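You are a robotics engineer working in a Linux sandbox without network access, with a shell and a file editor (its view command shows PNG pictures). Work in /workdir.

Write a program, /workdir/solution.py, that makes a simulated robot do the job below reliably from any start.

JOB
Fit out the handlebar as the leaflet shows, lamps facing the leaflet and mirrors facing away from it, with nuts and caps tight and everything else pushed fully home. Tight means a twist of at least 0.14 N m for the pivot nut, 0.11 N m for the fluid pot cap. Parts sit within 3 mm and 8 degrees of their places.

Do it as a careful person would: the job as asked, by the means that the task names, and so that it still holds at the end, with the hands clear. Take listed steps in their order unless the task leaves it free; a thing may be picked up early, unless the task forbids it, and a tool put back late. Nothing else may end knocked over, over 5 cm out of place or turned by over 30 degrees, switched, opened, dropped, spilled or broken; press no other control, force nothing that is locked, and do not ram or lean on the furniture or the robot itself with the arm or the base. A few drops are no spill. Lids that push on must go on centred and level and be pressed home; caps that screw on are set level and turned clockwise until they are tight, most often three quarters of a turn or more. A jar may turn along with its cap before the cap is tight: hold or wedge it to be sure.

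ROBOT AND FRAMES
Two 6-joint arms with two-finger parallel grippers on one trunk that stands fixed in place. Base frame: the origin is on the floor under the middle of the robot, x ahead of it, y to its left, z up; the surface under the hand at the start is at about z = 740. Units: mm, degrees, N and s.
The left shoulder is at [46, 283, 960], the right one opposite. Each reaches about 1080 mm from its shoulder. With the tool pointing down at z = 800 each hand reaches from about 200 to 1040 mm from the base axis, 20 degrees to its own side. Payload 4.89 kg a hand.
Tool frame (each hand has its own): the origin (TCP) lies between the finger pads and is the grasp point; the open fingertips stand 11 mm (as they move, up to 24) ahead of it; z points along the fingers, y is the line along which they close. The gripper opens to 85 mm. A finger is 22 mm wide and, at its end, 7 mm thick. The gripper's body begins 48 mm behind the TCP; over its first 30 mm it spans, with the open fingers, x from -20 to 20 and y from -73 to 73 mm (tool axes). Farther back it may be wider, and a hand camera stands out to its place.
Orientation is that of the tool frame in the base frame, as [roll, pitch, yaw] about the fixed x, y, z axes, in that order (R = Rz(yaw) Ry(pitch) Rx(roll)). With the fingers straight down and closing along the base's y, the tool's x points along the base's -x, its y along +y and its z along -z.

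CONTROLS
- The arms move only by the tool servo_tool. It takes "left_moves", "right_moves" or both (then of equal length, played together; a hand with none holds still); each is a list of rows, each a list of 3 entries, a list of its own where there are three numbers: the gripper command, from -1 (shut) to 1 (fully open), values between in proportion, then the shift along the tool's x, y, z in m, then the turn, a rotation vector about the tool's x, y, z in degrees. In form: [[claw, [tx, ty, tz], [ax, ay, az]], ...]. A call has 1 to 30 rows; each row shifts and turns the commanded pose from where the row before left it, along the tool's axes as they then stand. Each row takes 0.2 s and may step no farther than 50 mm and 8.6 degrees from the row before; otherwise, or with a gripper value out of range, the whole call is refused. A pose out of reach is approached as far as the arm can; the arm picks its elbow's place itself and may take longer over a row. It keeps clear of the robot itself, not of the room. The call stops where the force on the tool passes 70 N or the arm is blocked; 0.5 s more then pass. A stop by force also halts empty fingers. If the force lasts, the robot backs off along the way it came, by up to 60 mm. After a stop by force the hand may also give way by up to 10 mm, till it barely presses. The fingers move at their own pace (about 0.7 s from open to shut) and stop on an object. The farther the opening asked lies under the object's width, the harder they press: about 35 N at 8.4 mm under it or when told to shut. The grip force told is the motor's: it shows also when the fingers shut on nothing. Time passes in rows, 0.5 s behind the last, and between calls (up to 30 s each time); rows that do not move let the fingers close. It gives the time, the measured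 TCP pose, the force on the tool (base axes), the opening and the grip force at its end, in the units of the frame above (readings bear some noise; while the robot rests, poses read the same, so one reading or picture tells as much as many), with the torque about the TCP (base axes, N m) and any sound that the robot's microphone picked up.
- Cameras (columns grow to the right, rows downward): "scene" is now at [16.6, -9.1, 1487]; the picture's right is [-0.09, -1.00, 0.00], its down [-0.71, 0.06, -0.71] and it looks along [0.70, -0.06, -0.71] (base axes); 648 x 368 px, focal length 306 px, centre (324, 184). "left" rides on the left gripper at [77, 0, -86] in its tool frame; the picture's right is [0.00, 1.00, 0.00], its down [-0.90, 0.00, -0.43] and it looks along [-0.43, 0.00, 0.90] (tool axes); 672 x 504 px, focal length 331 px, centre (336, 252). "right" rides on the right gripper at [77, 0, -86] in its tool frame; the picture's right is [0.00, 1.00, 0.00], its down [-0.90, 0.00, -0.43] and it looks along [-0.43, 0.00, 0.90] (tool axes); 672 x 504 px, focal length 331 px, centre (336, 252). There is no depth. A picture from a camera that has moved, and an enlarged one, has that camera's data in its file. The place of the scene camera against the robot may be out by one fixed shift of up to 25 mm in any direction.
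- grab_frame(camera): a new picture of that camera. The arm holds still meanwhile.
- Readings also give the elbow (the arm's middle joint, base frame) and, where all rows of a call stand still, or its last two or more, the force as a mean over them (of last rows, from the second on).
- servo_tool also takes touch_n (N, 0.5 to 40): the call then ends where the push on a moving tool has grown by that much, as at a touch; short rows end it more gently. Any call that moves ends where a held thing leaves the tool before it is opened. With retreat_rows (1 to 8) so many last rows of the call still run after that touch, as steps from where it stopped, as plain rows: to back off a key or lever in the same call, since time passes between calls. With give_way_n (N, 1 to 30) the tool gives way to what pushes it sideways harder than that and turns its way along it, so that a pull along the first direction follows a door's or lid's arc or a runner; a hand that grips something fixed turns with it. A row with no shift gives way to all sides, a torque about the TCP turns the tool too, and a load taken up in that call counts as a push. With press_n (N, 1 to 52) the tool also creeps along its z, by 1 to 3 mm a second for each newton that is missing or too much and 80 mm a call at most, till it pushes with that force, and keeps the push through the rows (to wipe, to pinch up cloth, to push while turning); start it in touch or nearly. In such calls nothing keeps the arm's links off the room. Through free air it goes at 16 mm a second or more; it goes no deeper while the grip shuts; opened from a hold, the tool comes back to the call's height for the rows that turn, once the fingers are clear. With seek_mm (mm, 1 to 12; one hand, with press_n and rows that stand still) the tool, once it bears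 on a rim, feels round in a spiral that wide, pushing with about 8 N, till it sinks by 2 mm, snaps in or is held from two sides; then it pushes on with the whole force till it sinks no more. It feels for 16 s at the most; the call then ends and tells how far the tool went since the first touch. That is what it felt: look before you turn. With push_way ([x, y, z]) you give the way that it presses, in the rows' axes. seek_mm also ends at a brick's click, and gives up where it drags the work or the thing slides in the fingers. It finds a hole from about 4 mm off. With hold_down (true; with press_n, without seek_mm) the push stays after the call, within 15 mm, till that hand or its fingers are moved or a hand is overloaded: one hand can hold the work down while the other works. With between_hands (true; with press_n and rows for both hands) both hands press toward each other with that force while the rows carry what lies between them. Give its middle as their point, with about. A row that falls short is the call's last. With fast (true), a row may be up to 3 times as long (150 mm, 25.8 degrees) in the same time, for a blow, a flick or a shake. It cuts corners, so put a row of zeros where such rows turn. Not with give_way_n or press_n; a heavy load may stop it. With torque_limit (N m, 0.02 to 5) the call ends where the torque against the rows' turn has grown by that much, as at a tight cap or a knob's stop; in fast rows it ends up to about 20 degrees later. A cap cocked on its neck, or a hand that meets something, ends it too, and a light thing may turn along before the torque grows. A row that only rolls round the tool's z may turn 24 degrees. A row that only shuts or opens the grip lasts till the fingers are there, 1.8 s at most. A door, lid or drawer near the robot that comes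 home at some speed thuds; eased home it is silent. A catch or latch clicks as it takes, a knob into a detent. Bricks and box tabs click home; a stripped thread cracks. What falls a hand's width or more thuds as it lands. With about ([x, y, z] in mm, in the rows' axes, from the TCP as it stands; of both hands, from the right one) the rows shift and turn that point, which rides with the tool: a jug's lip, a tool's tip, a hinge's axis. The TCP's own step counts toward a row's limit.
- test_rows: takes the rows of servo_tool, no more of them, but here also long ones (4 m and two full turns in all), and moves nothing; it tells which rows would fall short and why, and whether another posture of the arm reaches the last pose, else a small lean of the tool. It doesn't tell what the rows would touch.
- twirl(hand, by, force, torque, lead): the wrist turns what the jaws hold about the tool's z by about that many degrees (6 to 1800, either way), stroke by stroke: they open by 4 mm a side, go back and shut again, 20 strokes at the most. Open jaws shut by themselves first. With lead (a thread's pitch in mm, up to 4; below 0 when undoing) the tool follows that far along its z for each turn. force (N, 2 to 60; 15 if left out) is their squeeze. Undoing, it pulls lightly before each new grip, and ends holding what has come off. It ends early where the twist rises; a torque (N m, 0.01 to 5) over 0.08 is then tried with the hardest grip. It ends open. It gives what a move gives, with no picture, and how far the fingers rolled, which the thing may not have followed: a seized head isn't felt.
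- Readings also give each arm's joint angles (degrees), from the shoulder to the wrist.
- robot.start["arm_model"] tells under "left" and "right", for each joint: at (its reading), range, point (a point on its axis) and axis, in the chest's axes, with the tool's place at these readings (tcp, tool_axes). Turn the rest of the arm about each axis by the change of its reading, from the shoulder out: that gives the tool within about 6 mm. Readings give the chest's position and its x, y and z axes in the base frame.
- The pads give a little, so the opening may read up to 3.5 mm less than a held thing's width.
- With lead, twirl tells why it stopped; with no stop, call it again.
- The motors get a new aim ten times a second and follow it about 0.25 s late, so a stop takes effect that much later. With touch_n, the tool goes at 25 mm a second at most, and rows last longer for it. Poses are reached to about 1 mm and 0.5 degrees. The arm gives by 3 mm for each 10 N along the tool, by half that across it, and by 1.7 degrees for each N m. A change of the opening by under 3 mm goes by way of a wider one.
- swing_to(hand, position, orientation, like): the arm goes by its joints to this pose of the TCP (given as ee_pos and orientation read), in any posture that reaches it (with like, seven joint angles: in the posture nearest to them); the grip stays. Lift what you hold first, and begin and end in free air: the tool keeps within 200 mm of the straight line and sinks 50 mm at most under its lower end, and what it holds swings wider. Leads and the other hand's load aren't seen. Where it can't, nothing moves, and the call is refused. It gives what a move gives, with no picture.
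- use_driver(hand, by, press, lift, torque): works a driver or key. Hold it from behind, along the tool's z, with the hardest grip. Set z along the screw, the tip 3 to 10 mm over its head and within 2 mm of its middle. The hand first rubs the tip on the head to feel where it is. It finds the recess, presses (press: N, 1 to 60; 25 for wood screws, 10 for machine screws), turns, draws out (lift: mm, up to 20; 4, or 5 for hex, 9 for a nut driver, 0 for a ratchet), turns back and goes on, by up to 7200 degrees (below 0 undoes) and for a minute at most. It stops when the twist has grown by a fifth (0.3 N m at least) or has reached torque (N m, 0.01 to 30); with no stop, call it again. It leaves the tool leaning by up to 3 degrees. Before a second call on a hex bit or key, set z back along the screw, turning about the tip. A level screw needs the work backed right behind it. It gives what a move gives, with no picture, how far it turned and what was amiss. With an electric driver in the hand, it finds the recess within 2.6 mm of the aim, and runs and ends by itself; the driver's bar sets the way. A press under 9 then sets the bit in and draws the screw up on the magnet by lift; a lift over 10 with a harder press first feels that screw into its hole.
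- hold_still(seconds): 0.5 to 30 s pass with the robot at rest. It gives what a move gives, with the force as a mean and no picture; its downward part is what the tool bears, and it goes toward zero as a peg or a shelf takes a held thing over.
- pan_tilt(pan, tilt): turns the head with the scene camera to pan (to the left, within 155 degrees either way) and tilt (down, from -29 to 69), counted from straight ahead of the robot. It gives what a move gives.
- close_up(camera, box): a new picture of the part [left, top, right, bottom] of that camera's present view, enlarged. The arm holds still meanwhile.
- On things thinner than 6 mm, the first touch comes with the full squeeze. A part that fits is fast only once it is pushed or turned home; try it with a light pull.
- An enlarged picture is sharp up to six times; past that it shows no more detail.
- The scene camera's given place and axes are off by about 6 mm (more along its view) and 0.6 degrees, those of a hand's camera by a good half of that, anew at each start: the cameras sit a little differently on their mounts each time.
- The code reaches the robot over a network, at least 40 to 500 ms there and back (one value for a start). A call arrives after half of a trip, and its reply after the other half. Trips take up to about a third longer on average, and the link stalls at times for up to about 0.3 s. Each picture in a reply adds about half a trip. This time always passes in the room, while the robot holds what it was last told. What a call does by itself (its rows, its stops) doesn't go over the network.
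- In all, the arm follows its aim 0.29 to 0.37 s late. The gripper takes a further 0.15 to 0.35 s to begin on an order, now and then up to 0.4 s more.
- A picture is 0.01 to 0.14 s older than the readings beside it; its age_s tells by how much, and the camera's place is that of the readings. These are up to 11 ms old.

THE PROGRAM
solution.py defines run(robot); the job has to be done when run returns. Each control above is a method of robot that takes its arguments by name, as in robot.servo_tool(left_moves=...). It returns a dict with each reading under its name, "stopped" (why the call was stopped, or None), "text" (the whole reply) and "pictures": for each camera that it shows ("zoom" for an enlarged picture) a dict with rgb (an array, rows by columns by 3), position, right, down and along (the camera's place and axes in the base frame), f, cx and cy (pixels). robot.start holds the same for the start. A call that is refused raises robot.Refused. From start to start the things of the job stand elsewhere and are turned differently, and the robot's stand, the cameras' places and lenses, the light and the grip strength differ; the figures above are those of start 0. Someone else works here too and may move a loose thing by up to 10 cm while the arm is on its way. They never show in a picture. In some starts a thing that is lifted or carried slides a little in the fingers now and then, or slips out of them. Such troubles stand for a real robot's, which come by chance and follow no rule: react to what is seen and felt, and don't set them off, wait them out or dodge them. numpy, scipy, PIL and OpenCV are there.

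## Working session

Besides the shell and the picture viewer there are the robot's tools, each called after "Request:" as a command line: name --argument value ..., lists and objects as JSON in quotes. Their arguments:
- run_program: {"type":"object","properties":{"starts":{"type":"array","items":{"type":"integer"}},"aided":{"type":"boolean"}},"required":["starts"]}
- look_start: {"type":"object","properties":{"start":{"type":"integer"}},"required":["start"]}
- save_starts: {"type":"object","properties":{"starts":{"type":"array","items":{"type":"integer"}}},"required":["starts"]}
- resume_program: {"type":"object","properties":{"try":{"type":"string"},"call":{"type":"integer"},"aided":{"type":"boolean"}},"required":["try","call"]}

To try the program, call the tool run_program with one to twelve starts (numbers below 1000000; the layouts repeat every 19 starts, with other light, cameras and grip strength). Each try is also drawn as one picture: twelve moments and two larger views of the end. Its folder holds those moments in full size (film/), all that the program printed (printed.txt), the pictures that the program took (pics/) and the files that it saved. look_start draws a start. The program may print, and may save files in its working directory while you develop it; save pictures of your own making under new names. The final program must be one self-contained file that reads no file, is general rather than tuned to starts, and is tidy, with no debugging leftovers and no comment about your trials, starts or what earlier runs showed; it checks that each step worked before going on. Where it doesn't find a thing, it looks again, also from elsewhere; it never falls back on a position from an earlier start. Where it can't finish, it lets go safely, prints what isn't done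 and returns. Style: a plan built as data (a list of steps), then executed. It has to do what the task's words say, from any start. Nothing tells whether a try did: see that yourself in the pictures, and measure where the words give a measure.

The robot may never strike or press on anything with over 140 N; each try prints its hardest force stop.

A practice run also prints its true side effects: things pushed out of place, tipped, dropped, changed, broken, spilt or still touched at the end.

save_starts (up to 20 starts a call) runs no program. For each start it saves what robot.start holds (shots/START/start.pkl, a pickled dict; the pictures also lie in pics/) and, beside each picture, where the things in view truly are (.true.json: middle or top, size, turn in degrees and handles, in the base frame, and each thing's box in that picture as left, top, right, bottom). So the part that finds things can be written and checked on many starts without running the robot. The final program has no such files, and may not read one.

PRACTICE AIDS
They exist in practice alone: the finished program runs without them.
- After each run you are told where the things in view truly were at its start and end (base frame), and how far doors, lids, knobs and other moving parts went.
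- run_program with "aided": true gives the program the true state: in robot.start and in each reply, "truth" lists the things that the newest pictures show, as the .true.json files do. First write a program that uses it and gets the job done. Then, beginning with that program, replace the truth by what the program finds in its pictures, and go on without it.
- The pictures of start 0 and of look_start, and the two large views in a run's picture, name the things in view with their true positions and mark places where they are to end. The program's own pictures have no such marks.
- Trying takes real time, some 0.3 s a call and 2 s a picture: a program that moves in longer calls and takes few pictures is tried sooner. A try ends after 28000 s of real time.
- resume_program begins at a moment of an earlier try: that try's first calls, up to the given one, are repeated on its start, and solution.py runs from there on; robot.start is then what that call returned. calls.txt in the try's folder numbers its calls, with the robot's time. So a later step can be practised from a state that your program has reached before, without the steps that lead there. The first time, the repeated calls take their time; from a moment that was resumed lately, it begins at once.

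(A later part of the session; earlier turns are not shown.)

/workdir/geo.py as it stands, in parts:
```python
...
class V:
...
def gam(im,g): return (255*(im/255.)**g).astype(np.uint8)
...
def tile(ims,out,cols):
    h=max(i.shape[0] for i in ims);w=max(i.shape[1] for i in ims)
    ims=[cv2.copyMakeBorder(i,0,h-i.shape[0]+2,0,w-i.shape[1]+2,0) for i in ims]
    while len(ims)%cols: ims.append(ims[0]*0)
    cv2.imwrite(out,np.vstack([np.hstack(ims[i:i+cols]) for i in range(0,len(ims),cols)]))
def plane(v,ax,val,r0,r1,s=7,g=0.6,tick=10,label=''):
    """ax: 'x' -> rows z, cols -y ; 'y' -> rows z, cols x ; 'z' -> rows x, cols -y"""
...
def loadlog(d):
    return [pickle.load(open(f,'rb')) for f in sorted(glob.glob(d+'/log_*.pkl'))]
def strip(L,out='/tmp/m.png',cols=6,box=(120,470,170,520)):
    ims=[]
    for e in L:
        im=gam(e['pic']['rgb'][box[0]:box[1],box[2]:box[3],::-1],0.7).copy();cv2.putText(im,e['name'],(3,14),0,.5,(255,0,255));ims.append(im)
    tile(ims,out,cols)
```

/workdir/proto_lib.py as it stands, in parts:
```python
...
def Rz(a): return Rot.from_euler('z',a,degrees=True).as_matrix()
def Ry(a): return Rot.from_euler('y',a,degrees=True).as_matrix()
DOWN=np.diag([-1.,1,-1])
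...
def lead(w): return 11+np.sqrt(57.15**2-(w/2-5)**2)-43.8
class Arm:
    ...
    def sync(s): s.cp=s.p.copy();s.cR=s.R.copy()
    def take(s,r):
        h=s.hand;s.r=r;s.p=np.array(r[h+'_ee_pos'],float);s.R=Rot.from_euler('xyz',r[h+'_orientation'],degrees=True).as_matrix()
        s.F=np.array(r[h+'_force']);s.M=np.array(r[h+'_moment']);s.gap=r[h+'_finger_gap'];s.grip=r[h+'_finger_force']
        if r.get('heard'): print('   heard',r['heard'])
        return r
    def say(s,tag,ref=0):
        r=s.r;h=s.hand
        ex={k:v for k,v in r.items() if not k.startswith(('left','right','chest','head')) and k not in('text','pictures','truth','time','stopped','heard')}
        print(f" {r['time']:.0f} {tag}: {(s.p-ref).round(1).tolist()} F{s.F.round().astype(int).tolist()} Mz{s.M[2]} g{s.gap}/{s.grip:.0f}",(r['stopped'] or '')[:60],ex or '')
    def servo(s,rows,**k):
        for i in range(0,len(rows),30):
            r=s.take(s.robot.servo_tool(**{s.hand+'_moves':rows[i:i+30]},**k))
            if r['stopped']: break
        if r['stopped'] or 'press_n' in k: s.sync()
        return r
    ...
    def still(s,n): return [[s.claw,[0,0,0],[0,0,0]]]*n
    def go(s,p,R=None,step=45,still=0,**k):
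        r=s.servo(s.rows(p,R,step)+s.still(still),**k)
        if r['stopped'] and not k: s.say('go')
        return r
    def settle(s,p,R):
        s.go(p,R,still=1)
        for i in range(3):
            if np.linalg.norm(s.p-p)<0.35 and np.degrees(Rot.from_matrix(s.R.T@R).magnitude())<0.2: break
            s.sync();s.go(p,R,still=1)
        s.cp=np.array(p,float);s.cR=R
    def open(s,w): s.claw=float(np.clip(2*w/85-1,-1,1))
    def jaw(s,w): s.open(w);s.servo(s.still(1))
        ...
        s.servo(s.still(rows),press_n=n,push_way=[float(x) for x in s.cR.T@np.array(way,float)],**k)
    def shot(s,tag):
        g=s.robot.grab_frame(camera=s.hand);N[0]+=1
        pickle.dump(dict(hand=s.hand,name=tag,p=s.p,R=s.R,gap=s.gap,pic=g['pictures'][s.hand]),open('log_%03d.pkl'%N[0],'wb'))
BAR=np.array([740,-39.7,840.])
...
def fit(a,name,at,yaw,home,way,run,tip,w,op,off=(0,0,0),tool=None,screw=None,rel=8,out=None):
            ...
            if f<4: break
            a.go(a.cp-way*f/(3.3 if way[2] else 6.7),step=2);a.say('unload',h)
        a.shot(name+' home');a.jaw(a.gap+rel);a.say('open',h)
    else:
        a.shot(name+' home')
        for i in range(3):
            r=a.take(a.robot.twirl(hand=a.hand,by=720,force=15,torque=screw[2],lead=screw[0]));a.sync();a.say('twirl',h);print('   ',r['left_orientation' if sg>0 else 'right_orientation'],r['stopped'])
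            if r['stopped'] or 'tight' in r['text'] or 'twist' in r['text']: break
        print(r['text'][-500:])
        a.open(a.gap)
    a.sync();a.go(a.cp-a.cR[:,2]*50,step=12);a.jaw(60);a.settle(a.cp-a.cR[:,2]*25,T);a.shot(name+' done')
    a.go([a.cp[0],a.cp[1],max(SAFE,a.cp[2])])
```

View /workdir/runs/013_start0/film.png

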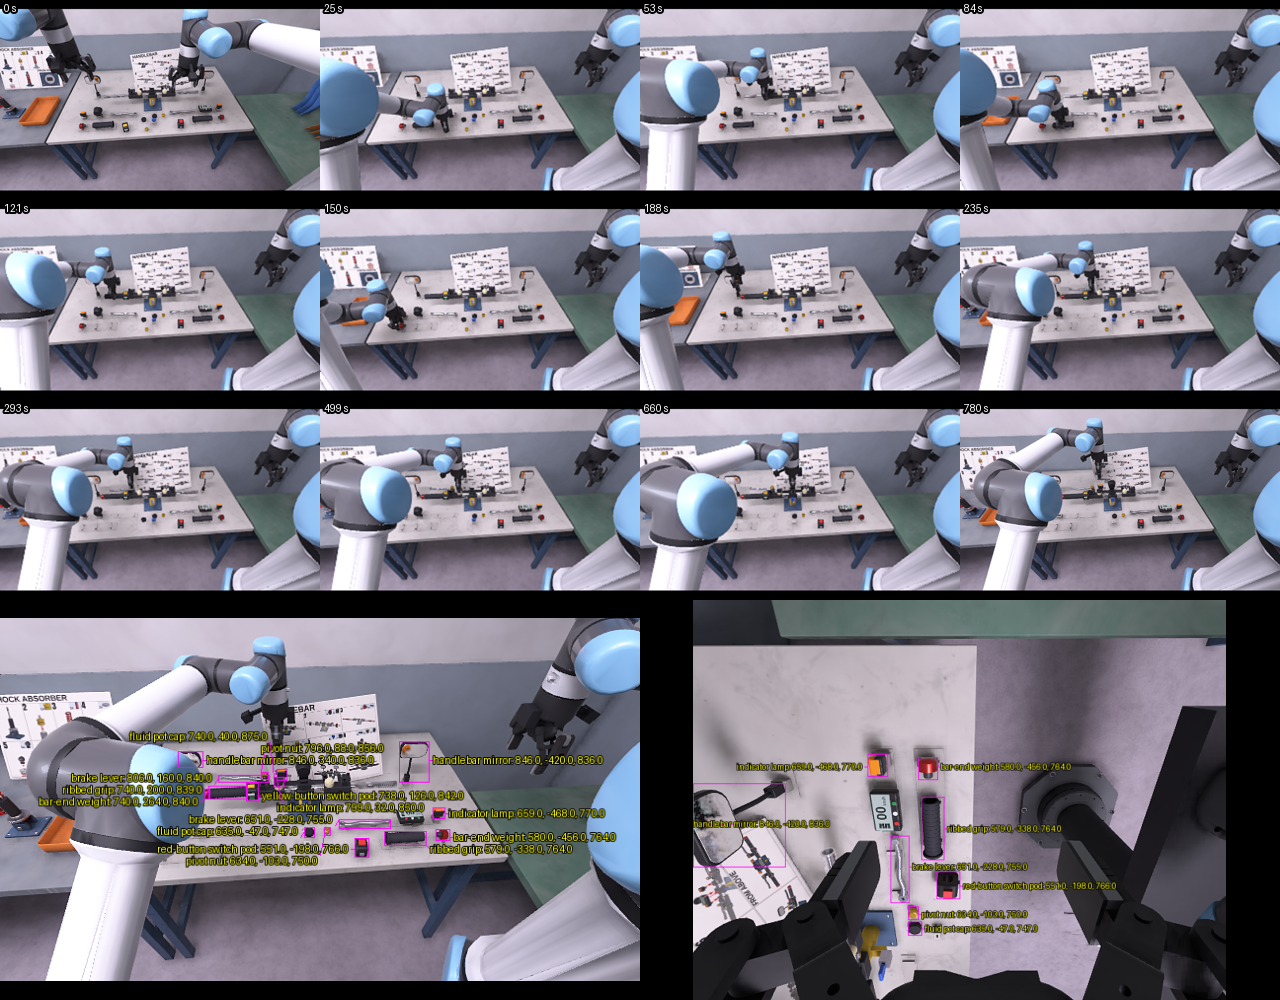

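```bash
cd /workdir; cat > /tmp/v.py <<'E'
from geo import *
L=loadlog('runs/013_start0')
strip([e for e in L if 'held0' not in e['name']],'/tmp/b.png',8,(130,440,215,465))
L={e['name']:e for e in L}
W=lambda n:V(L[n]['pic'],L[n]['hand'])
tile([plane(W('wL done'),'z',840,(715,765),(230,300),s=8,g=.7,label='done'),plane(W('wL above'),'z',764,(555,605),(340,410),s=8,g=.7),plane(W('levL done'),'z',846,(770,830),(70,250),s=6,g=.7),plane(W('nutL done'),'z',846,(770,830),(70,250),s=6,g=.7)],'/tmp/a.png',2)
E
python3 /tmp/v.py
```

```text
(no output)
```

View /tmp/b.png

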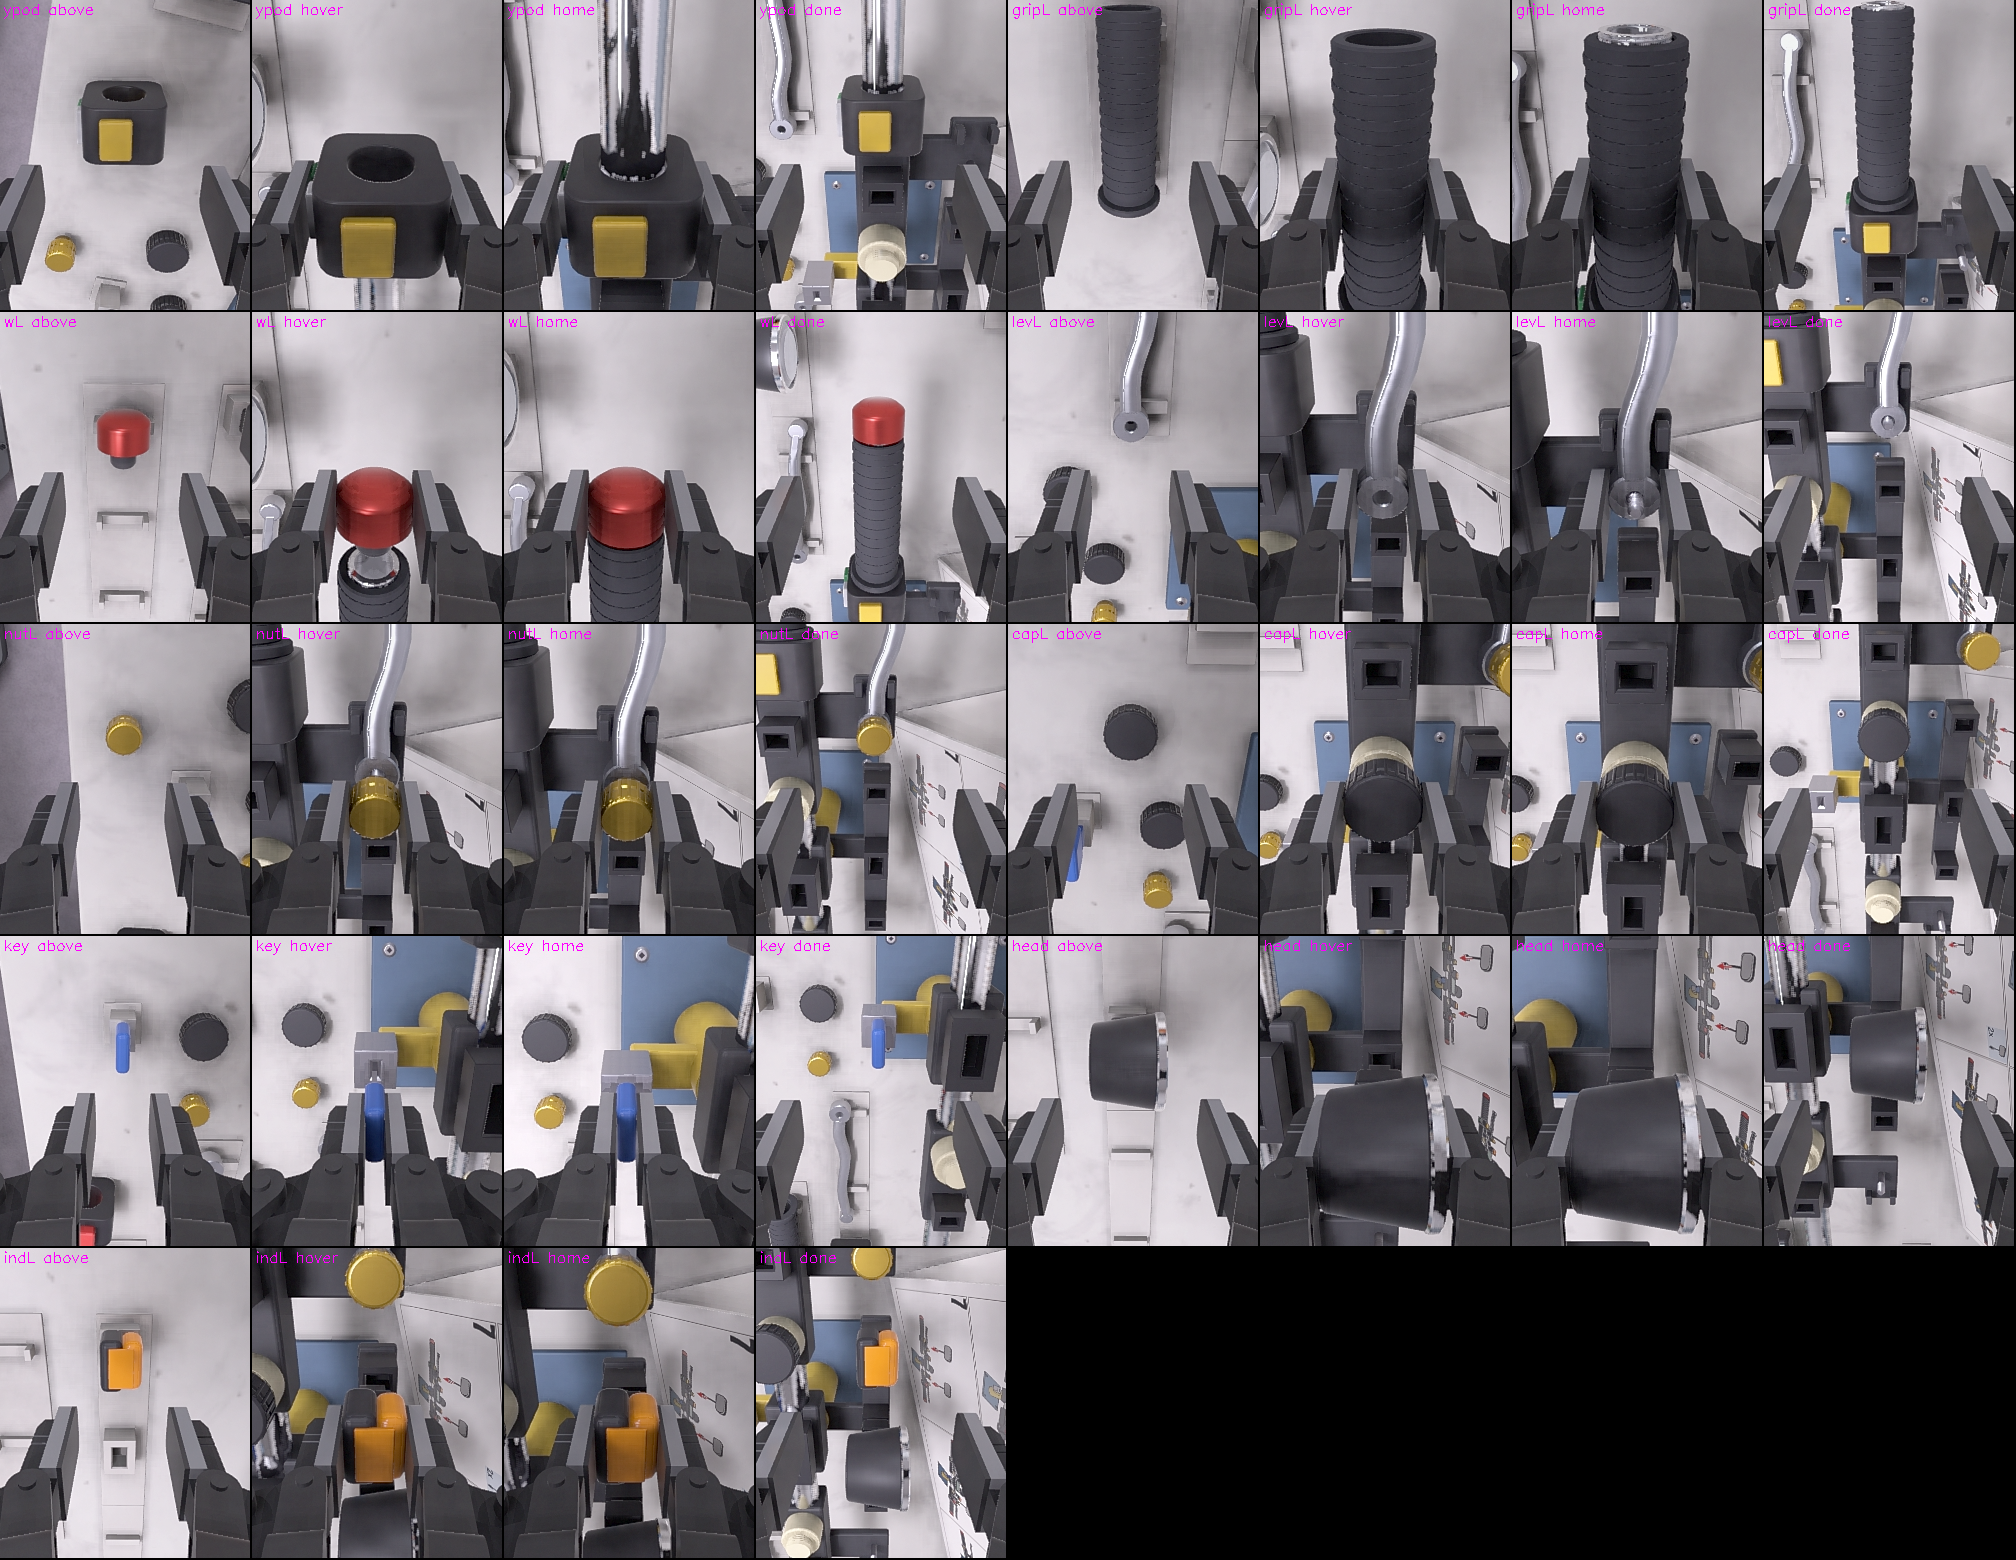

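View /tmp/a.png

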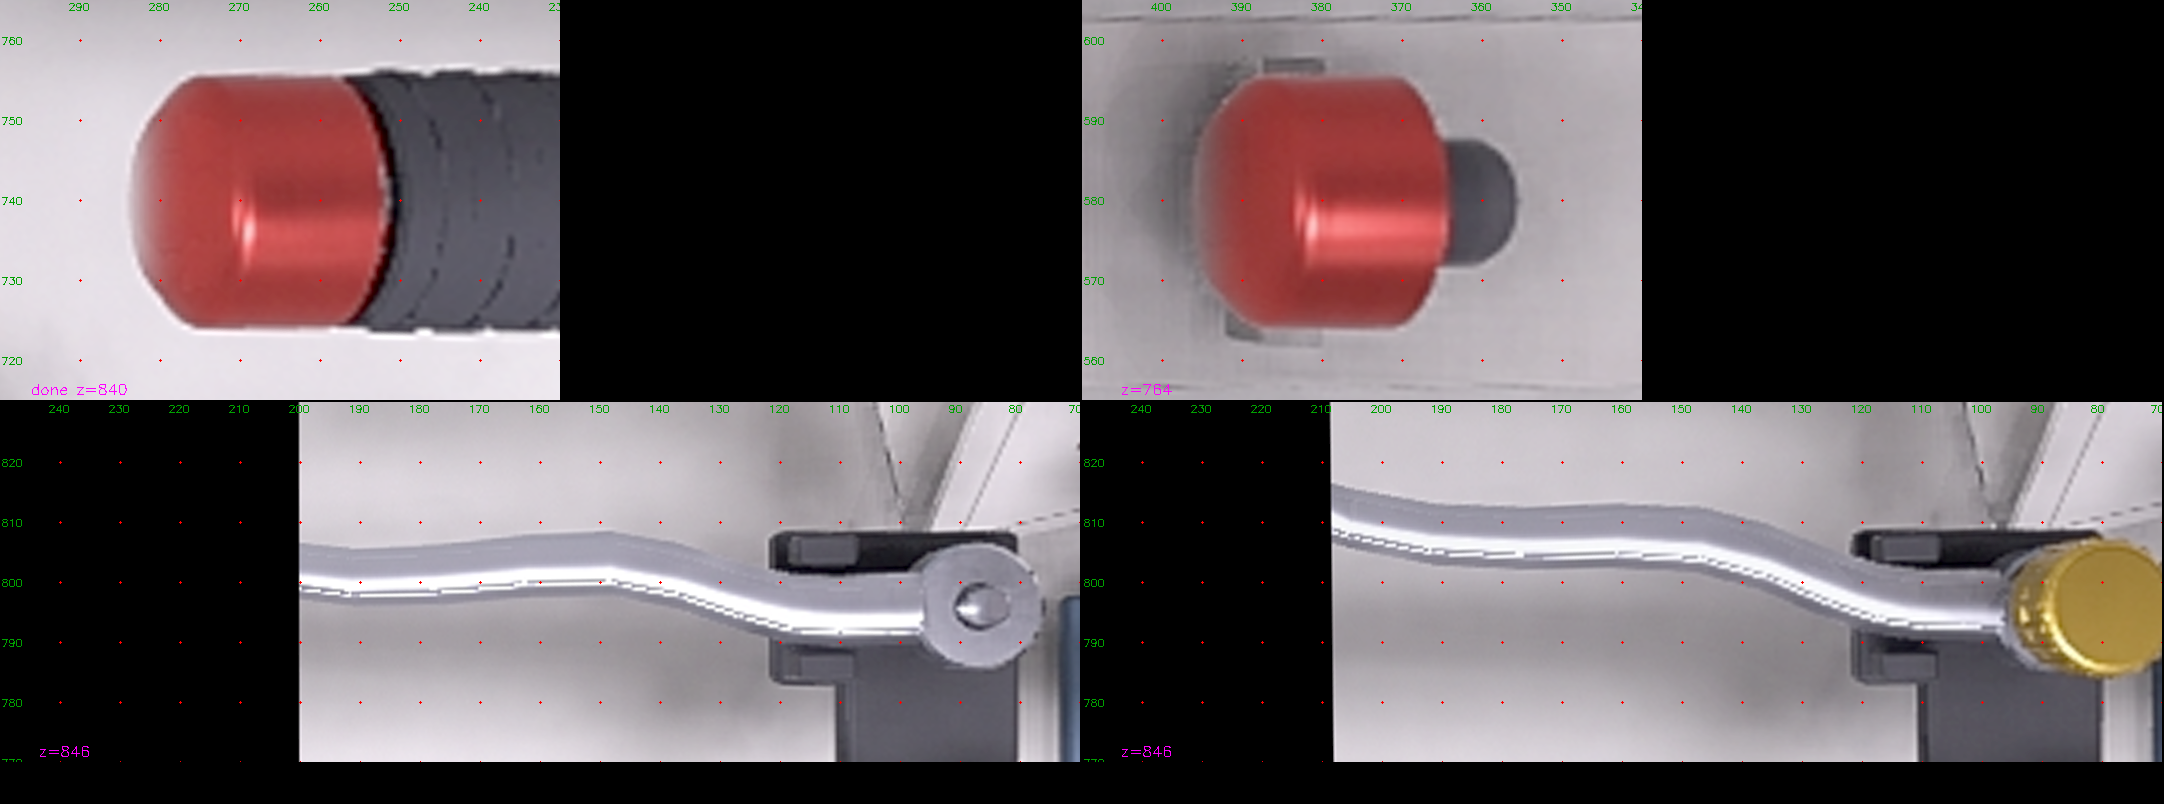

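```bash
cd /workdir; python3 - <<'E'
s=open('proto_lib.py').read()
s=s.replace("""not in('text','pictures','truth','time','stopped','heard')}""","""not in('text','pictures','truth','time','stopped','heard') and not k.startswith('stopped')}""")
s=s.replace("(r['stopped'] or '')[:60]","(r['stopped'] or '').split('):')[-1][:30]")
s=s.replace("        print(r['text'][-500:])\n","")
s=s.replace("by=720","by=1800")
open('proto_lib.py','w').write(s)
E
cat > proto_run.py <<'E'
def tr(robot,cam,*names):
    for t in robot.grab_frame(camera=cam)['truth']:
        if t['name'] in names and t['centre'][2]>800: print('   T',t['name'],t['centre'],t['yaw'],t['tilt'],{k:v for k,v in t.items() if k not in('name','centre','yaw','tilt','size','box','foot_top_z')})
def run(robot):
    t0=time.time()
    L=Arm(robot,'left');R=Arm(robot,'right');D=(0,0,-1)
    def park(a):
        sg=1 if a.hand=='left' else -1
        a.go([a.cp[0],a.cp[1],1080]);a.go([520,-40+sg*480,1100],Rz(-90*sg)@DOWN)
    park(L);a=R;T=Rz(90)@DOWN
    def err(t): print(t,(a.p-a.cp).round(1).tolist(),np.degrees(Rot.from_matrix(a.R@a.cR.T).as_rotvec()).round(1).tolist(),a.r['time'])
    a.go([700,-300,950],T);err('far')
    for i in range(3): a.servo(a.still(1));err('still')
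    for d in ([0,0,-1],[0,0,-1],[0,0,-1],[1,0,0],[1,0,0],[0,1,0],[0,1,0],[0,0,-50],[0,0,50],[0,0,-50],[0,0,50],[0,-50,0],[0,50,0],[0,-50,0],[0,50,0]):
        a.go(a.cp+d,step=10,still=1);err(d)
    a.servo(a.still(5));err('still')
    fit(R,'levR',(650.6,-154.1,749),-4.2,(55.4,-128,-6),D,26,2,20,12)
    tr(robot,'right','brake lever')
    fit(R,'nutR',(634,-103,740),0,(55.4,-128,6),D,14,7,21,14,screw=(0.8,5,0.2))
    tr(robot,'right','brake lever','pivot nut')
    p=BAR+[55.4+12.2,-128-147.4,-3+lead(14)];a.open(50);a.go(p+[0,0,70],T);a.settle(p,T);a.shot('tip')
    for w in (36,30,24,18): a.jaw(w);a.say('nudge',p)
    a.jaw(50);a.go(p+[0,0,70]);a.shot('tip2');p=BAR+[55.4,-128,13+lead(21)];a.go(p+[0,0,70]);tr(robot,'right','brake lever','pivot nut')
    a.jaw(35);a.settle(p,T);a.jaw(0);a.say('regrip',p)
    for i in range(8):
        r=a.go(a.cp,a.cR@Rz(2),torque_limit=0.2);print('  ',round(np.degrees(Rot.from_matrix(T.T@a.R).as_rotvec()[2]),1),a.M,r['stopped'])
        if abs(a.M[2])>0.2 or r['stopped']: break
    a.jaw(35);a.go(p+[0,0,70],T);tr(robot,'right','brake lever','pivot nut')
    fit(R,'disp',(660,-378,760),0,(0,0,27),D,22,5,48,12,off=(-2,0,0))
    tr(robot,'right','speed display')
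    fit(R,'mirR',(844,-420,760),0,(0,-128,27.5),D,22,10,16,14,off=(4,0,0),tool=Ry(-40)@DOWN)
    print('real',time.time()-t0)
E
cat proto_lib.py proto_run.py > solution.py
```

```text
(no output)
```

Request:
run_program --starts '[0]' --aided true

```text
start 0: the program ran to its end; ended at 454 s after 196 calls; force stops 0; side effects: none; picture: runs/014_start0/film.png
truly, at the start (base frame, mm): ribbed grip middle [579.0, 258.0, 764.0], turned 180.0 degrees; brake lever middle [660.0, 148.0, 755.0], turned 90.0 degrees; ribbed grip middle [579.0, -338.0, 764.0], turned 0.0 degrees; brake lever middle [651.0, -228.0, 755.0], turned -94.0 degrees; bar-end weight middle [580.0, 376.0, 764.0], turned -180.0 degrees; yellow-button switch pod middle [551.0, 126.0, 764.0], turned -167.0 degrees; bar-end weight middle [580.0, -456.0, 764.0], turned 0.0 degrees; red-button switch pod middle [551.0, -198.0, 766.0], turned -4.0 degrees; handlebar mirror middle [846.0, 340.0, 836.0], turned -90.0 degrees; pivot nut middle [535.0, 5.0, 750.0], turned -73.0 degrees; fluid pot cap middle [635.0, -47.0, 747.0], turned -87.0 degrees; indicator lamp middle [659.0, 388.0, 770.0], turned -90.0 degrees; handlebar mirror middle [846.0, -420.0, 836.0], turned -90.0 degrees; pivot nut middle [634.0, -103.0, 750.0], turned -88.0 degrees; fluid pot cap middle [612.0, 21.0, 747.0], turned -64.0 degrees; indicator lamp middle [659.0, -468.0, 770.0], turned -90.0 degrees
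truly, at the end (base frame, mm): ribbed grip middle [579.0, 258.0, 764.0], turned 180.0 degrees; brake lever middle [660.0, 148.0, 755.0], turned 90.0 degrees; ribbed grip middle [579.0, -338.0, 764.0], turned 0.0 degrees; brake lever middle [799.0, -241.0, 840.0], turned -92.0 degrees; bar-end weight middle [580.0, 376.0, 764.0], turned -180.0 degrees; yellow-button switch pod middle [551.0, 126.0, 764.0], turned -167.0 degrees; bar-end weight middle [580.0, -456.0, 764.0], turned 0.0 degrees; red-button switch pod middle [551.0, -198.0, 766.0], turned -4.0 degrees; handlebar mirror middle [846.0, 340.0, 836.0], turned -90.0 degrees; pivot nut middle [535.0, 5.0, 750.0], turned -73.0 degrees; fluid pot cap middle [635.0, -47.0, 747.0], turned -87.0 degrees; indicator lamp middle [659.0, 388.0, 770.0], turned -90.0 degrees; handlebar mirror middle [741.0, -168.0, 945.0], turned -90.0 degrees; pivot nut middle [796.0, -168.0, 856.0], turned -115.0 degrees; fluid pot cap middle [612.0, 21.0, 747.0], turned -64.0 degrees; indicator lamp middle [659.0, -468.0, 770.0], turned -90.0 degrees
1] Mz0.0 g31.6/0  {'fingers rolled': 900.0, 'strokes': 6}
    [-179.3, -0.3, 40.7] None
 288 twirl: [0.6, -0.6, -2.4] F[0, 1, 0] Mz0.0 g31.3/0 the twist at the wrist rose to {'fingers rolled': 127.0, 'strokes': 3}
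    [179.9, -0.9, 109.2] the twist at the wrist rose to the torque asked for
   T brake lever [798.0, -241.0, 840.0] -93.0 0 {}
   T pivot nut [796.0, -168.0, 856.0] -115.0 0 {}
 312 nudge: [-0.7, -0.4, 0.4] F[0, -1, 0] Mz-0.01 g36.8/0  
 314 nudge: [-0.7, -0.4, 0.4] F[-1, 0, 0] Mz0.04 g30.1/0  
 317 nudge: [-0.8, -0.4, 0.5] F[0, 0, 0] Mz0.0 g24.2/0  
 318 nudge: [-1.4, -0.3, 0.8] F[-3, 0, 0] Mz-0.01 g18.9/1  
   T brake lever [800.0, -241.0, 840.0] -92.0 0 {}
   T pivot nut [796.0, -168.0, 856.0] -114.0 0 {}
 333 regrip: [0.6, -0.2, -0.5] F[-1, 2, 0] Mz-0.02 g20.2/35  
   1.7 [ 0.01 -0.02  0.11] None
   3.7 [-0.03  0.02  0.13] None
   5.6 [-0.02  0.02  0.08] None
   7.9 [-0.02  0.03  0.11] None
   9.7 [-0.03  0.13  0.18] None
   11.5 [0.   0.05 0.17] None
   13.7 [0.03 0.07 0.24] None
   T brake lever [799.0, -241.0, 840.0] -92.0 0 {}
   T pivot nut [796.0, -168.0, 856.0] -115.0 0 {}
disp
 361 shut: [-0.4, 0.7, -0.1] F[1, 0, 0] Mz0.03 g50.0/35  
 364 lift: [-0.2, 2.0, 24.3] F[-1, 1, 0] Mz0.0 g50.0/34  
 376 pre: [0.2, 0.4, 21.8] F[0, 0, 0] Mz-0.02 g50.0/35  
 379 in: [1.2, 0.8, 12.7] F[2, 0, -1] Mz0.03 g50.0/35  the force on the tool changed 
   heard snap
 382 seek: [1.8, 0.3, 2.4] F[0, 0, 0] Mz0.01 g50.0/35  it sank and bears again, or i {'the right tool went since the first touch': [0.5, -0.2, -0.8]}
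 384 press: [1.8, 0.3, 2.4] F[-3, -2, 17] Mz0.01 g50.0/34  
 385 after: [1.8, 0.3, 2.4] F[-3, -1, 17] Mz0.01 g50.0/35  
 386 unload: [1.8, 0.3, 2.4] F[-2, -2, 7] Mz0.0 g50.0/35  
 388 unload: [1.8, 0.3, 2.4] F[0, 0, 4] Mz-0.03 g50.0/35  
 390 unload: [1.8, 0.3, 2.4] F[0, 0, 3] Mz-0.01 g50.0/34  
 392 open: [1.7, 0.2, 1.0] F[0, 0, 0] Mz0.0 g58.0/0  
mirR
 420 shut: [0.1, 0.8, 0.1] F[0, -2, 1] Mz-0.01 g17.9/34  
 423 lift: [-0.4, 0.9, 24.1] F[0, 0, -1] Mz-0.04 g17.9/35  
 434 pre: [-0.4, -0.2, 22.9] F[0, 1, -1] Mz-0.01 g17.9/35  
   heard snap
 437 in: [-1.0, -0.4, 1.7] F[0, 1, -3] Mz0.03 g17.9/35  the force on the tool changed 
 439 press: [-1.1, -0.4, 1.5] F[-3, 0, 19] Mz0.0 g17.9/34  
 440 after: [-1.0, -0.4, 1.5] F[-1, -1, 18] Mz-0.01 g17.9/34  
 442 unload: [-1.1, -0.3, 1.5] F[-1, -3, 8] Mz0.06 g17.9/35  
 443 unload: [-1.0, -0.3, 1.5] F[0, -2, 2] Mz0.05 g17.9/35  
 446 open: [-1.1, -0.3, 1.5] F[0, 0, 0] Mz0.01 g25.9/0  
real 579.184515953064
```

```bash
cd /workdir; head -48 runs/014_start0/printed.txt | cut -c1-200; cat > /tmp/v.py <<'E'
from geo import *
L=loadlog('runs/014_start0')
ims=[]
for e in L:
    if e['name'].startswith(('mir','disp')):
        im=cv2.resize(gam(e['pic']['rgb'][:,:,::-1],.7),None,fx=.58,fy=.58,interpolation=cv2.INTER_AREA);cv2.putText(im,e['name'],(3,14),0,.5,(255,0,255));ims.append(im)
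tile(ims,'/tmp/b.png',5)
E
python3 /tmp/v.py
```

```text
far [1.5, 0.0, 1.1] [-0.1, -0.0, 0.0] 7.7
still [1.5, -0.2, 0.9] [-0.0, 0.1, 0.0] 8.8
still [1.5, -0.2, 0.8] [-0.0, 0.1, 0.0] 10.0
still [1.5, -0.2, 0.9] [-0.0, 0.1, 0.0] 11.2
[0, 0, -1] [1.6, -0.3, 0.6] [-0.0, 0.1, 0.0] 12.6
[0, 0, -1] [1.5, -0.3, 0.9] [-0.0, 0.1, 0.0] 14.0
[0, 0, -1] [1.0, -0.1, 0.1] [-0.0, 0.1, 0.0] 15.4
[1, 0, 0] [0.7, -0.4, -0.1] [-0.0, 0.1, 0.0] 16.8
[1, 0, 0] [0.7, -0.3, 0.2] [-0.0, 0.1, 0.0] 18.1
[0, 1, 0] [-0.1, -0.4, 0.0] [-0.0, 0.1, 0.0] 19.5
[0, 1, 0] [0.0, -0.2, -0.1] [-0.0, 0.1, 0.0] 20.9
[0, 0, -50] [-0.1, -1.2, 0.7] [-0.0, 0.1, 0.0] 23.1
[0, 0, 50] [-0.8, 0.1, -0.2] [-0.0, 0.1, 0.0] 25.3
[0, 0, -50] [0.1, 0.5, -0.5] [-0.0, 0.1, 0.0] 27.5
[0, 0, 50] [-1.0, 1.6, 0.0] [-0.0, 0.1, 0.0] 29.7
[0, -50, 0] [1.0, 0.3, 0.7] [-0.0, 0.1, 0.0] 31.9
[0, 50, 0] [1.0, 0.3, -0.3] [-0.0, 0.1, 0.0] 34.1
[0, -50, 0] [0.0, 0.0, 0.0] [-0.0, 0.1, 0.0] 36.2
[0, 50, 0] [1.2, 0.5, 1.6] [-0.0, 0.1, 0.0] 38.4
still [1.2, 0.4, 1.7] [-0.0, 0.1, 0.0] 40.4
levR
 56 shut: [0.3, 1.4, 0.2] F[0, 0, 0] Mz-0.03 g20.8/35  
 58 lift: [-0.2, 2.4, 25.3] F[0, -1, -1] Mz0.0 g20.8/35  
 69 pre: [-0.4, -0.4, 25.7] F[0, -1, -1] Mz-0.01 g20.8/35  
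 71 in: [-0.4, -0.1, 19.6] F[0, 0, -1] Mz0.01 g20.8/35  the force on the tool changed 
 77 seek: [0.3, 2.5, -0.6] F[-1, 0, 2] Mz0.0 g20.8/34  it sank and bears again, or i {'the right tool went since the first touch': [-0.1, 0.8, -10.1]}
 78 press: [0.3, 2.5, -0.6] F[-4, 0, 18] Mz-0.03 g20.8/35  
 80 after: [0.3, 2.5, -0.6] F[-4, -1, 18] Mz-0.01 g20.8/34  
 81 unload: [0.8, 2.5, -0.6] F[-3, 0, 8] Mz-0.02 g20.8/34  
 83 unload: [0.8, 2.5, -0.6] F[0, 0, 2] Mz-0.02 g20.8/35  
 85 open: [1.0, 2.8, -1.2] F[-1, 0, 0] Mz0.0 g28.6/0  
   T brake lever [802.0, -240.0, 835.0] -90.0 6 {}
nutR
 111 shut: [-1.2, 0.0, -1.3] F[0, -1, 1] Mz0.01 g20.2/35  
 114 lift: [-1.4, 1.1, 22.5] F[0, 1, 0] Mz0.0 g20.2/35  
 124 pre: [-0.5, -0.5, 13.8] F[0, 0, 0] Mz0.01 g20.2/35  
 127 in: [0.5, -0.3, 5.0] F[1, 0, 1] Mz-0.02 g20.2/35  the force on the tool changed 
 132 seek: [0.6, -0.2, 4.8] F[-2, 0, 1] Mz0.0 g20.2/34  it sank and bears again, or i {'the right tool went since the first touch': [0.2, 0.1, -0.2]}
 199 twirl: [1.0, -0.1, 1.5] F[0, 0, 0] Mz-0.01 g31.6/0  {'fingers rolled': 1130.0, 'strokes': 7}
    [-180.0, 0.2, 40.7] None
 262 twirl: [0.3, -0.7, -1.8] F[0, 0, -1] Mz0.0 g31.6/0  {'fingers rolled': 900.0, 'strokes': 6}
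    [-179.3, -0.3, 40.7] None
 288 twirl: [0.6, -0.6, -2.4] F[0, 1, 0] Mz0.0 g31.3/0 the twist at the wrist rose to {'fingers rolled': 127.0, 'strokes': 3}
    [179.9, -0.9, 109.2] the twist at the wrist rose to the torque asked for
   T brake lever [798.0, -241.0, 840.0] -93.0 0 {}
   T pivot nut [796.0, -168.0, 856.0] -115.0 0 {}
 312 nudge: [-0.7, -0.4, 0.4] F[0, -1, 0] Mz-0.01 g36.8/0  
 314 nudge: [-0.7, -0.4, 0.4] F[-1, 0, 0] Mz0.04 g30.1/0  
```

View /tmp/b.png

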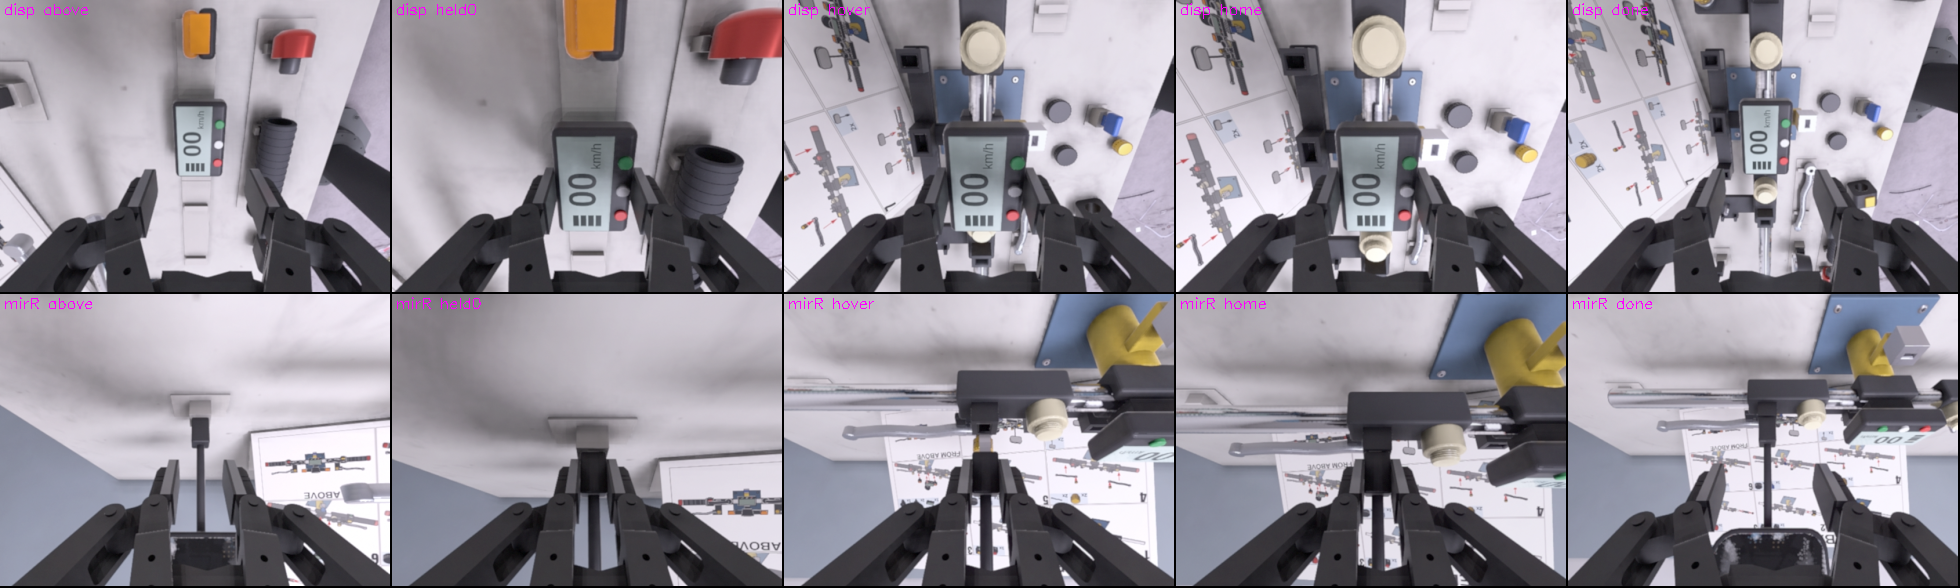

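```bash
cd /workdir; python3 - <<'E'
s=open('proto_lib.py').read()
a=s.index("        for i in range(3):\n            r=a.take(a.robot.twirl");b=s.index("        a.open(a.gap)\n")
s=s[:a]+"        screw[3](a,h,T)\n"+s[b:]
s=s.replace("""        for i in range(3):
            if np.linalg.norm(s.p-p)<0.35""","""        for i in range(0):
            if np.linalg.norm(s.p-p)<0.35""")
s=s.replace("def shot(s,tag):\n","def shot(s,tag):\n        return\n")
open('proto_lib.py','w').write(s)
E
cat > proto_run.py <<'E'
def tr(robot,cam,*names):
    for t in robot.grab_frame(camera='scene')['truth']+robot.grab_frame(camera=cam)['truth']:
        if t['name'] in names and t['centre'][2]>800: print('   T',t['name'][:5],t['centre'],t['yaw'],t['tilt'],end='')
    print()
def tw(a,h,by):
    a.take(a.robot.twirl(hand=a.hand,by=by,force=15,torque=0.22,lead=1.0));a.sync();a.open(a.gap);a.say('twirl',h);tr(a.robot,a.hand,'brake lever','pivot nut')
def screw(a,h,T):
    sg=1 if a.hand=='left' else -1
    for by in (700,700,660): tw(a,h,by)
    z=a.p.copy();a.go(z+[0,0,60],step=15)
    p=BAR+[55.4+12.2,sg*(128+147.4),-12+lead(14)];a.open(45);a.go(p+[0,0,70],T);a.go(p,step=15)
    for w in (25,14): a.jaw(w);a.say('nudge',p)
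    a.jaw(45);a.go(p+[0,0,70]);a.open(35);a.go(z+[0,0,60]);tr(a.robot,a.hand,'brake lever','pivot nut');a.go(z,step=15)
    tw(a,h,500)
def run(robot):
    t0=time.time()
    L=Arm(robot,'left');R=Arm(robot,'right');D=(0,0,-1)
    def park(a):
        sg=1 if a.hand=='left' else -1
        a.go([a.cp[0],a.cp[1],1080]);a.go([520,-40+sg*480,1100],Rz(-90*sg)@DOWN)
    park(R)
    fit(L,'levL',(654.6,75,749),0,(55.4,128,-6),D,26,2,20,12)
    fit(L,'nutL',(535,5,740),0,(55.4,128,6),D,14,7,21,14,screw=(1.0,5,0.2,screw))
    park(L)
    fit(R,'levR',(650.6,-154.1,749),-4.2,(55.4,-128,-6),D,26,2,20,12)
    fit(R,'nutR',(634,-103,740),0,(55.4,-128,6),D,14,7,21,14,screw=(0.8,5,0.2,screw))
    print('real',time.time()-t0)
E
cat proto_lib.py proto_run.py > solution.py
```

```text
(no output)
```

Request:
run_program --starts '[0]' --aided true

```text
start 0: the program ran to its end; ended at 530 s after 127 calls; force stops 0; side effects: none; picture: runs/015_start0/film.png
truly, at the start (base frame, mm): ribbed grip middle [579.0, 258.0, 764.0], turned 180.0 degrees; brake lever middle [660.0, 148.0, 755.0], turned 90.0 degrees; ribbed grip middle [579.0, -338.0, 764.0], turned 0.0 degrees; brake lever middle [651.0, -228.0, 755.0], turned -94.0 degrees; bar-end weight middle [580.0, 376.0, 764.0], turned -180.0 degrees; yellow-button switch pod middle [551.0, 126.0, 764.0], turned -167.0 degrees; bar-end weight middle [580.0, -456.0, 764.0], turned 0.0 degrees; red-button switch pod middle [551.0, -198.0, 766.0], turned -4.0 degrees; handlebar mirror middle [846.0, 340.0, 836.0], turned -90.0 degrees; pivot nut middle [535.0, 5.0, 750.0], turned -73.0 degrees; fluid pot cap middle [635.0, -47.0, 747.0], turned -87.0 degrees; indicator lamp middle [659.0, 388.0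, 770.0], turned -90.0 degrees; handlebar mirror middle [846.0, -420.0, 836.0], turned -90.0 degrees; pivot nut middle [634.0, -103.0, 750.0], turned -88.0 degrees; fluid pot cap middle [612.0, 21.0, 747.0], turned -64.0 degrees; indicator lamp middle [659.0, -468.0, 770.0], turned -90.0 degrees
truly, at the end (base frame, mm): ribbed grip middle [579.0, 258.0, 764.0], turned 180.0 degrees; brake lever middle [801.0, 161.0, 840.0], turned 91.0 degrees; ribbed grip middle [579.0, -338.0, 764.0], turned 0.0 degrees; brake lever middle [799.0, -241.0, 840.0], turned -92.0 degrees; bar-end weight middle [580.0, 376.0, 764.0], turned -180.0 degrees; yellow-button switch pod middle [551.0, 126.0, 764.0], turned -167.0 degrees; bar-end weight middle [580.0, -456.0, 764.0], turned 0.0 degrees; red-button switch pod middle [551.0, -198.0, 766.0], turned -4.0 degrees; handlebar mirror middle [846.0, 340.0, 836.0], turned -90.0 degrees; pivot nut middle [796.0, 88.0, 856.0], turned -91.0 degrees; fluid pot cap middle [635.0, -47.0, 747.0], turned -87.0 degrees; indicator lamp middle [659.0, 388.0, 770.0], turned -90.0 degrees; handlebar mirror middle [846.0, -420.0, 836.0], turned -90.0 degrees; pivot nut middle [796.0, -168.0, 856.0], turned -102.0 degrees; fluid pot cap middle [612.0, 21.0, 747.0], turned -64.0 degrees; blue key middle [580.0, -40.0, 769.0], turned -90.0 degrees
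10 open: [1.0, 0.4, -0.3] F[-1, 0, 0] Mz-0.03 g28.6/0  
nutR
 327 shut: [-0.2, -1.1, -1.3] F[0, 0, 0] Mz0.0 g20.2/34  
 329 lift: [-0.4, -1.3, 22.1] F[1, 0, 0] Mz0.03 g20.2/35  
 335 pre: [-0.8, -0.6, 12.7] F[-1, 0, 0] Mz0.0 g20.2/35  
 337 in: [0.3, -0.7, 4.8] F[3, 0, 1] Mz0.01 g20.2/35  the force on the tool changed 
 379 twirl: [0.5, 0.2, 2.5] F[1, -1, -1] Mz0.01 g31.1/0  {'fingers rolled': 700.0, 'strokes': 5}
   T brake [801.0, 161.0, 840.0] 91.0 180   T brake [801.0, -240.0, 836.0] -90.0 6   T pivot [796.0, 88.0, 856.0] -91.0 0   T pivot [796.0, -168.0, 860.0] -63.0 0   T brake [801.0, 161.0, 840.0] 91.0 180   T brake [801.0, -240.0, 836.0] -90.0 6   T pivot [796.0, 88.0, 856.0] -91.0 0   T pivot [796.0, -168.0, 860.0] -63.0 0
 432 twirl: [1.0, -0.5, 0.1] F[-1, 0, 1] Mz0.0 g31.1/0  {'fingers rolled': 700.0, 'strokes': 5}
   T brake [801.0, 161.0, 840.0] 91.0 180   T brake [799.0, -241.0, 838.0] -92.0 3   T pivot [796.0, 88.0, 856.0] -91.0 0   T pivot [796.0, -168.0, 858.0] -39.0 0   T brake [801.0, 161.0, 840.0] 91.0 180   T brake [799.0, -241.0, 838.0] -92.0 3   T pivot [796.0, 88.0, 856.0] -91.0 0   T pivot [796.0, -168.0, 858.0] -39.0 0
 485 twirl: [0.4, -0.3, -0.6] F[0, 1, -1] Mz0.0 g31.1/0  {'fingers rolled': 660.0, 'strokes': 6}
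   T brake [801.0, 161.0, 840.0] 91.0 180   T brake [798.0, -241.0, 840.0] -93.0 0   T pivot [796.0, 88.0, 856.0] -91.0 0   T pivot [796.0, -168.0, 856.0] 24.0 0   T brake [801.0, 161.0, 840.0] 91.0 180   T brake [798.0, -241.0, 840.0] -93.0 0   T pivot [796.0, 88.0, 856.0] -91.0 0   T pivot [796.0, -168.0, 856.0] 24.0 0
 494 nudge: [-0.5, 1.1, 0.7] F[0, 0, 0] Mz-0.01 g25.5/0  
 496 nudge: [-0.5, 1.1, 0.8] F[1, 0, 0] Mz-0.03 g16.0/4  
   T brake [801.0, 161.0, 840.0] 91.0 180   T brake [800.0, -241.0, 840.0] -91.0 0   T pivot [796.0, 88.0, 856.0] -91.0 0   T pivot [796.0, -168.0, 856.0] 24.0 0   T brake [801.0, 161.0, 840.0] 91.0 180   T brake [800.0, -241.0, 840.0] -91.0 0   T pivot [796.0, 88.0, 856.0] -91.0 0   T pivot [796.0, -168.0, 856.0] 24.0 0
 520 twirl: [0.6, -0.3, -1.2] F[1, 0, 0] Mz-0.01 g31.1/0 the twist at the wrist rose to {'fingers rolled': 133.0, 'strokes': 3}
   T brake [801.0, 161.0, 840.0] 91.0 180   T brake [799.0, -241.0, 840.0] -92.0 0   T pivot [796.0, 88.0, 856.0] -91.0 0   T pivot [796.0, -168.0, 856.0] -102.0 0   T brake [801.0, 161.0, 840.0] 91.0 180   T brake [799.0, -241.0, 840.0] -92.0 0   T pivot [796.0, 88.0, 856.0] -91.0 0   T pivot [796.0, -168.0, 856.0] -102.0 0
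real 633.203991651535
```

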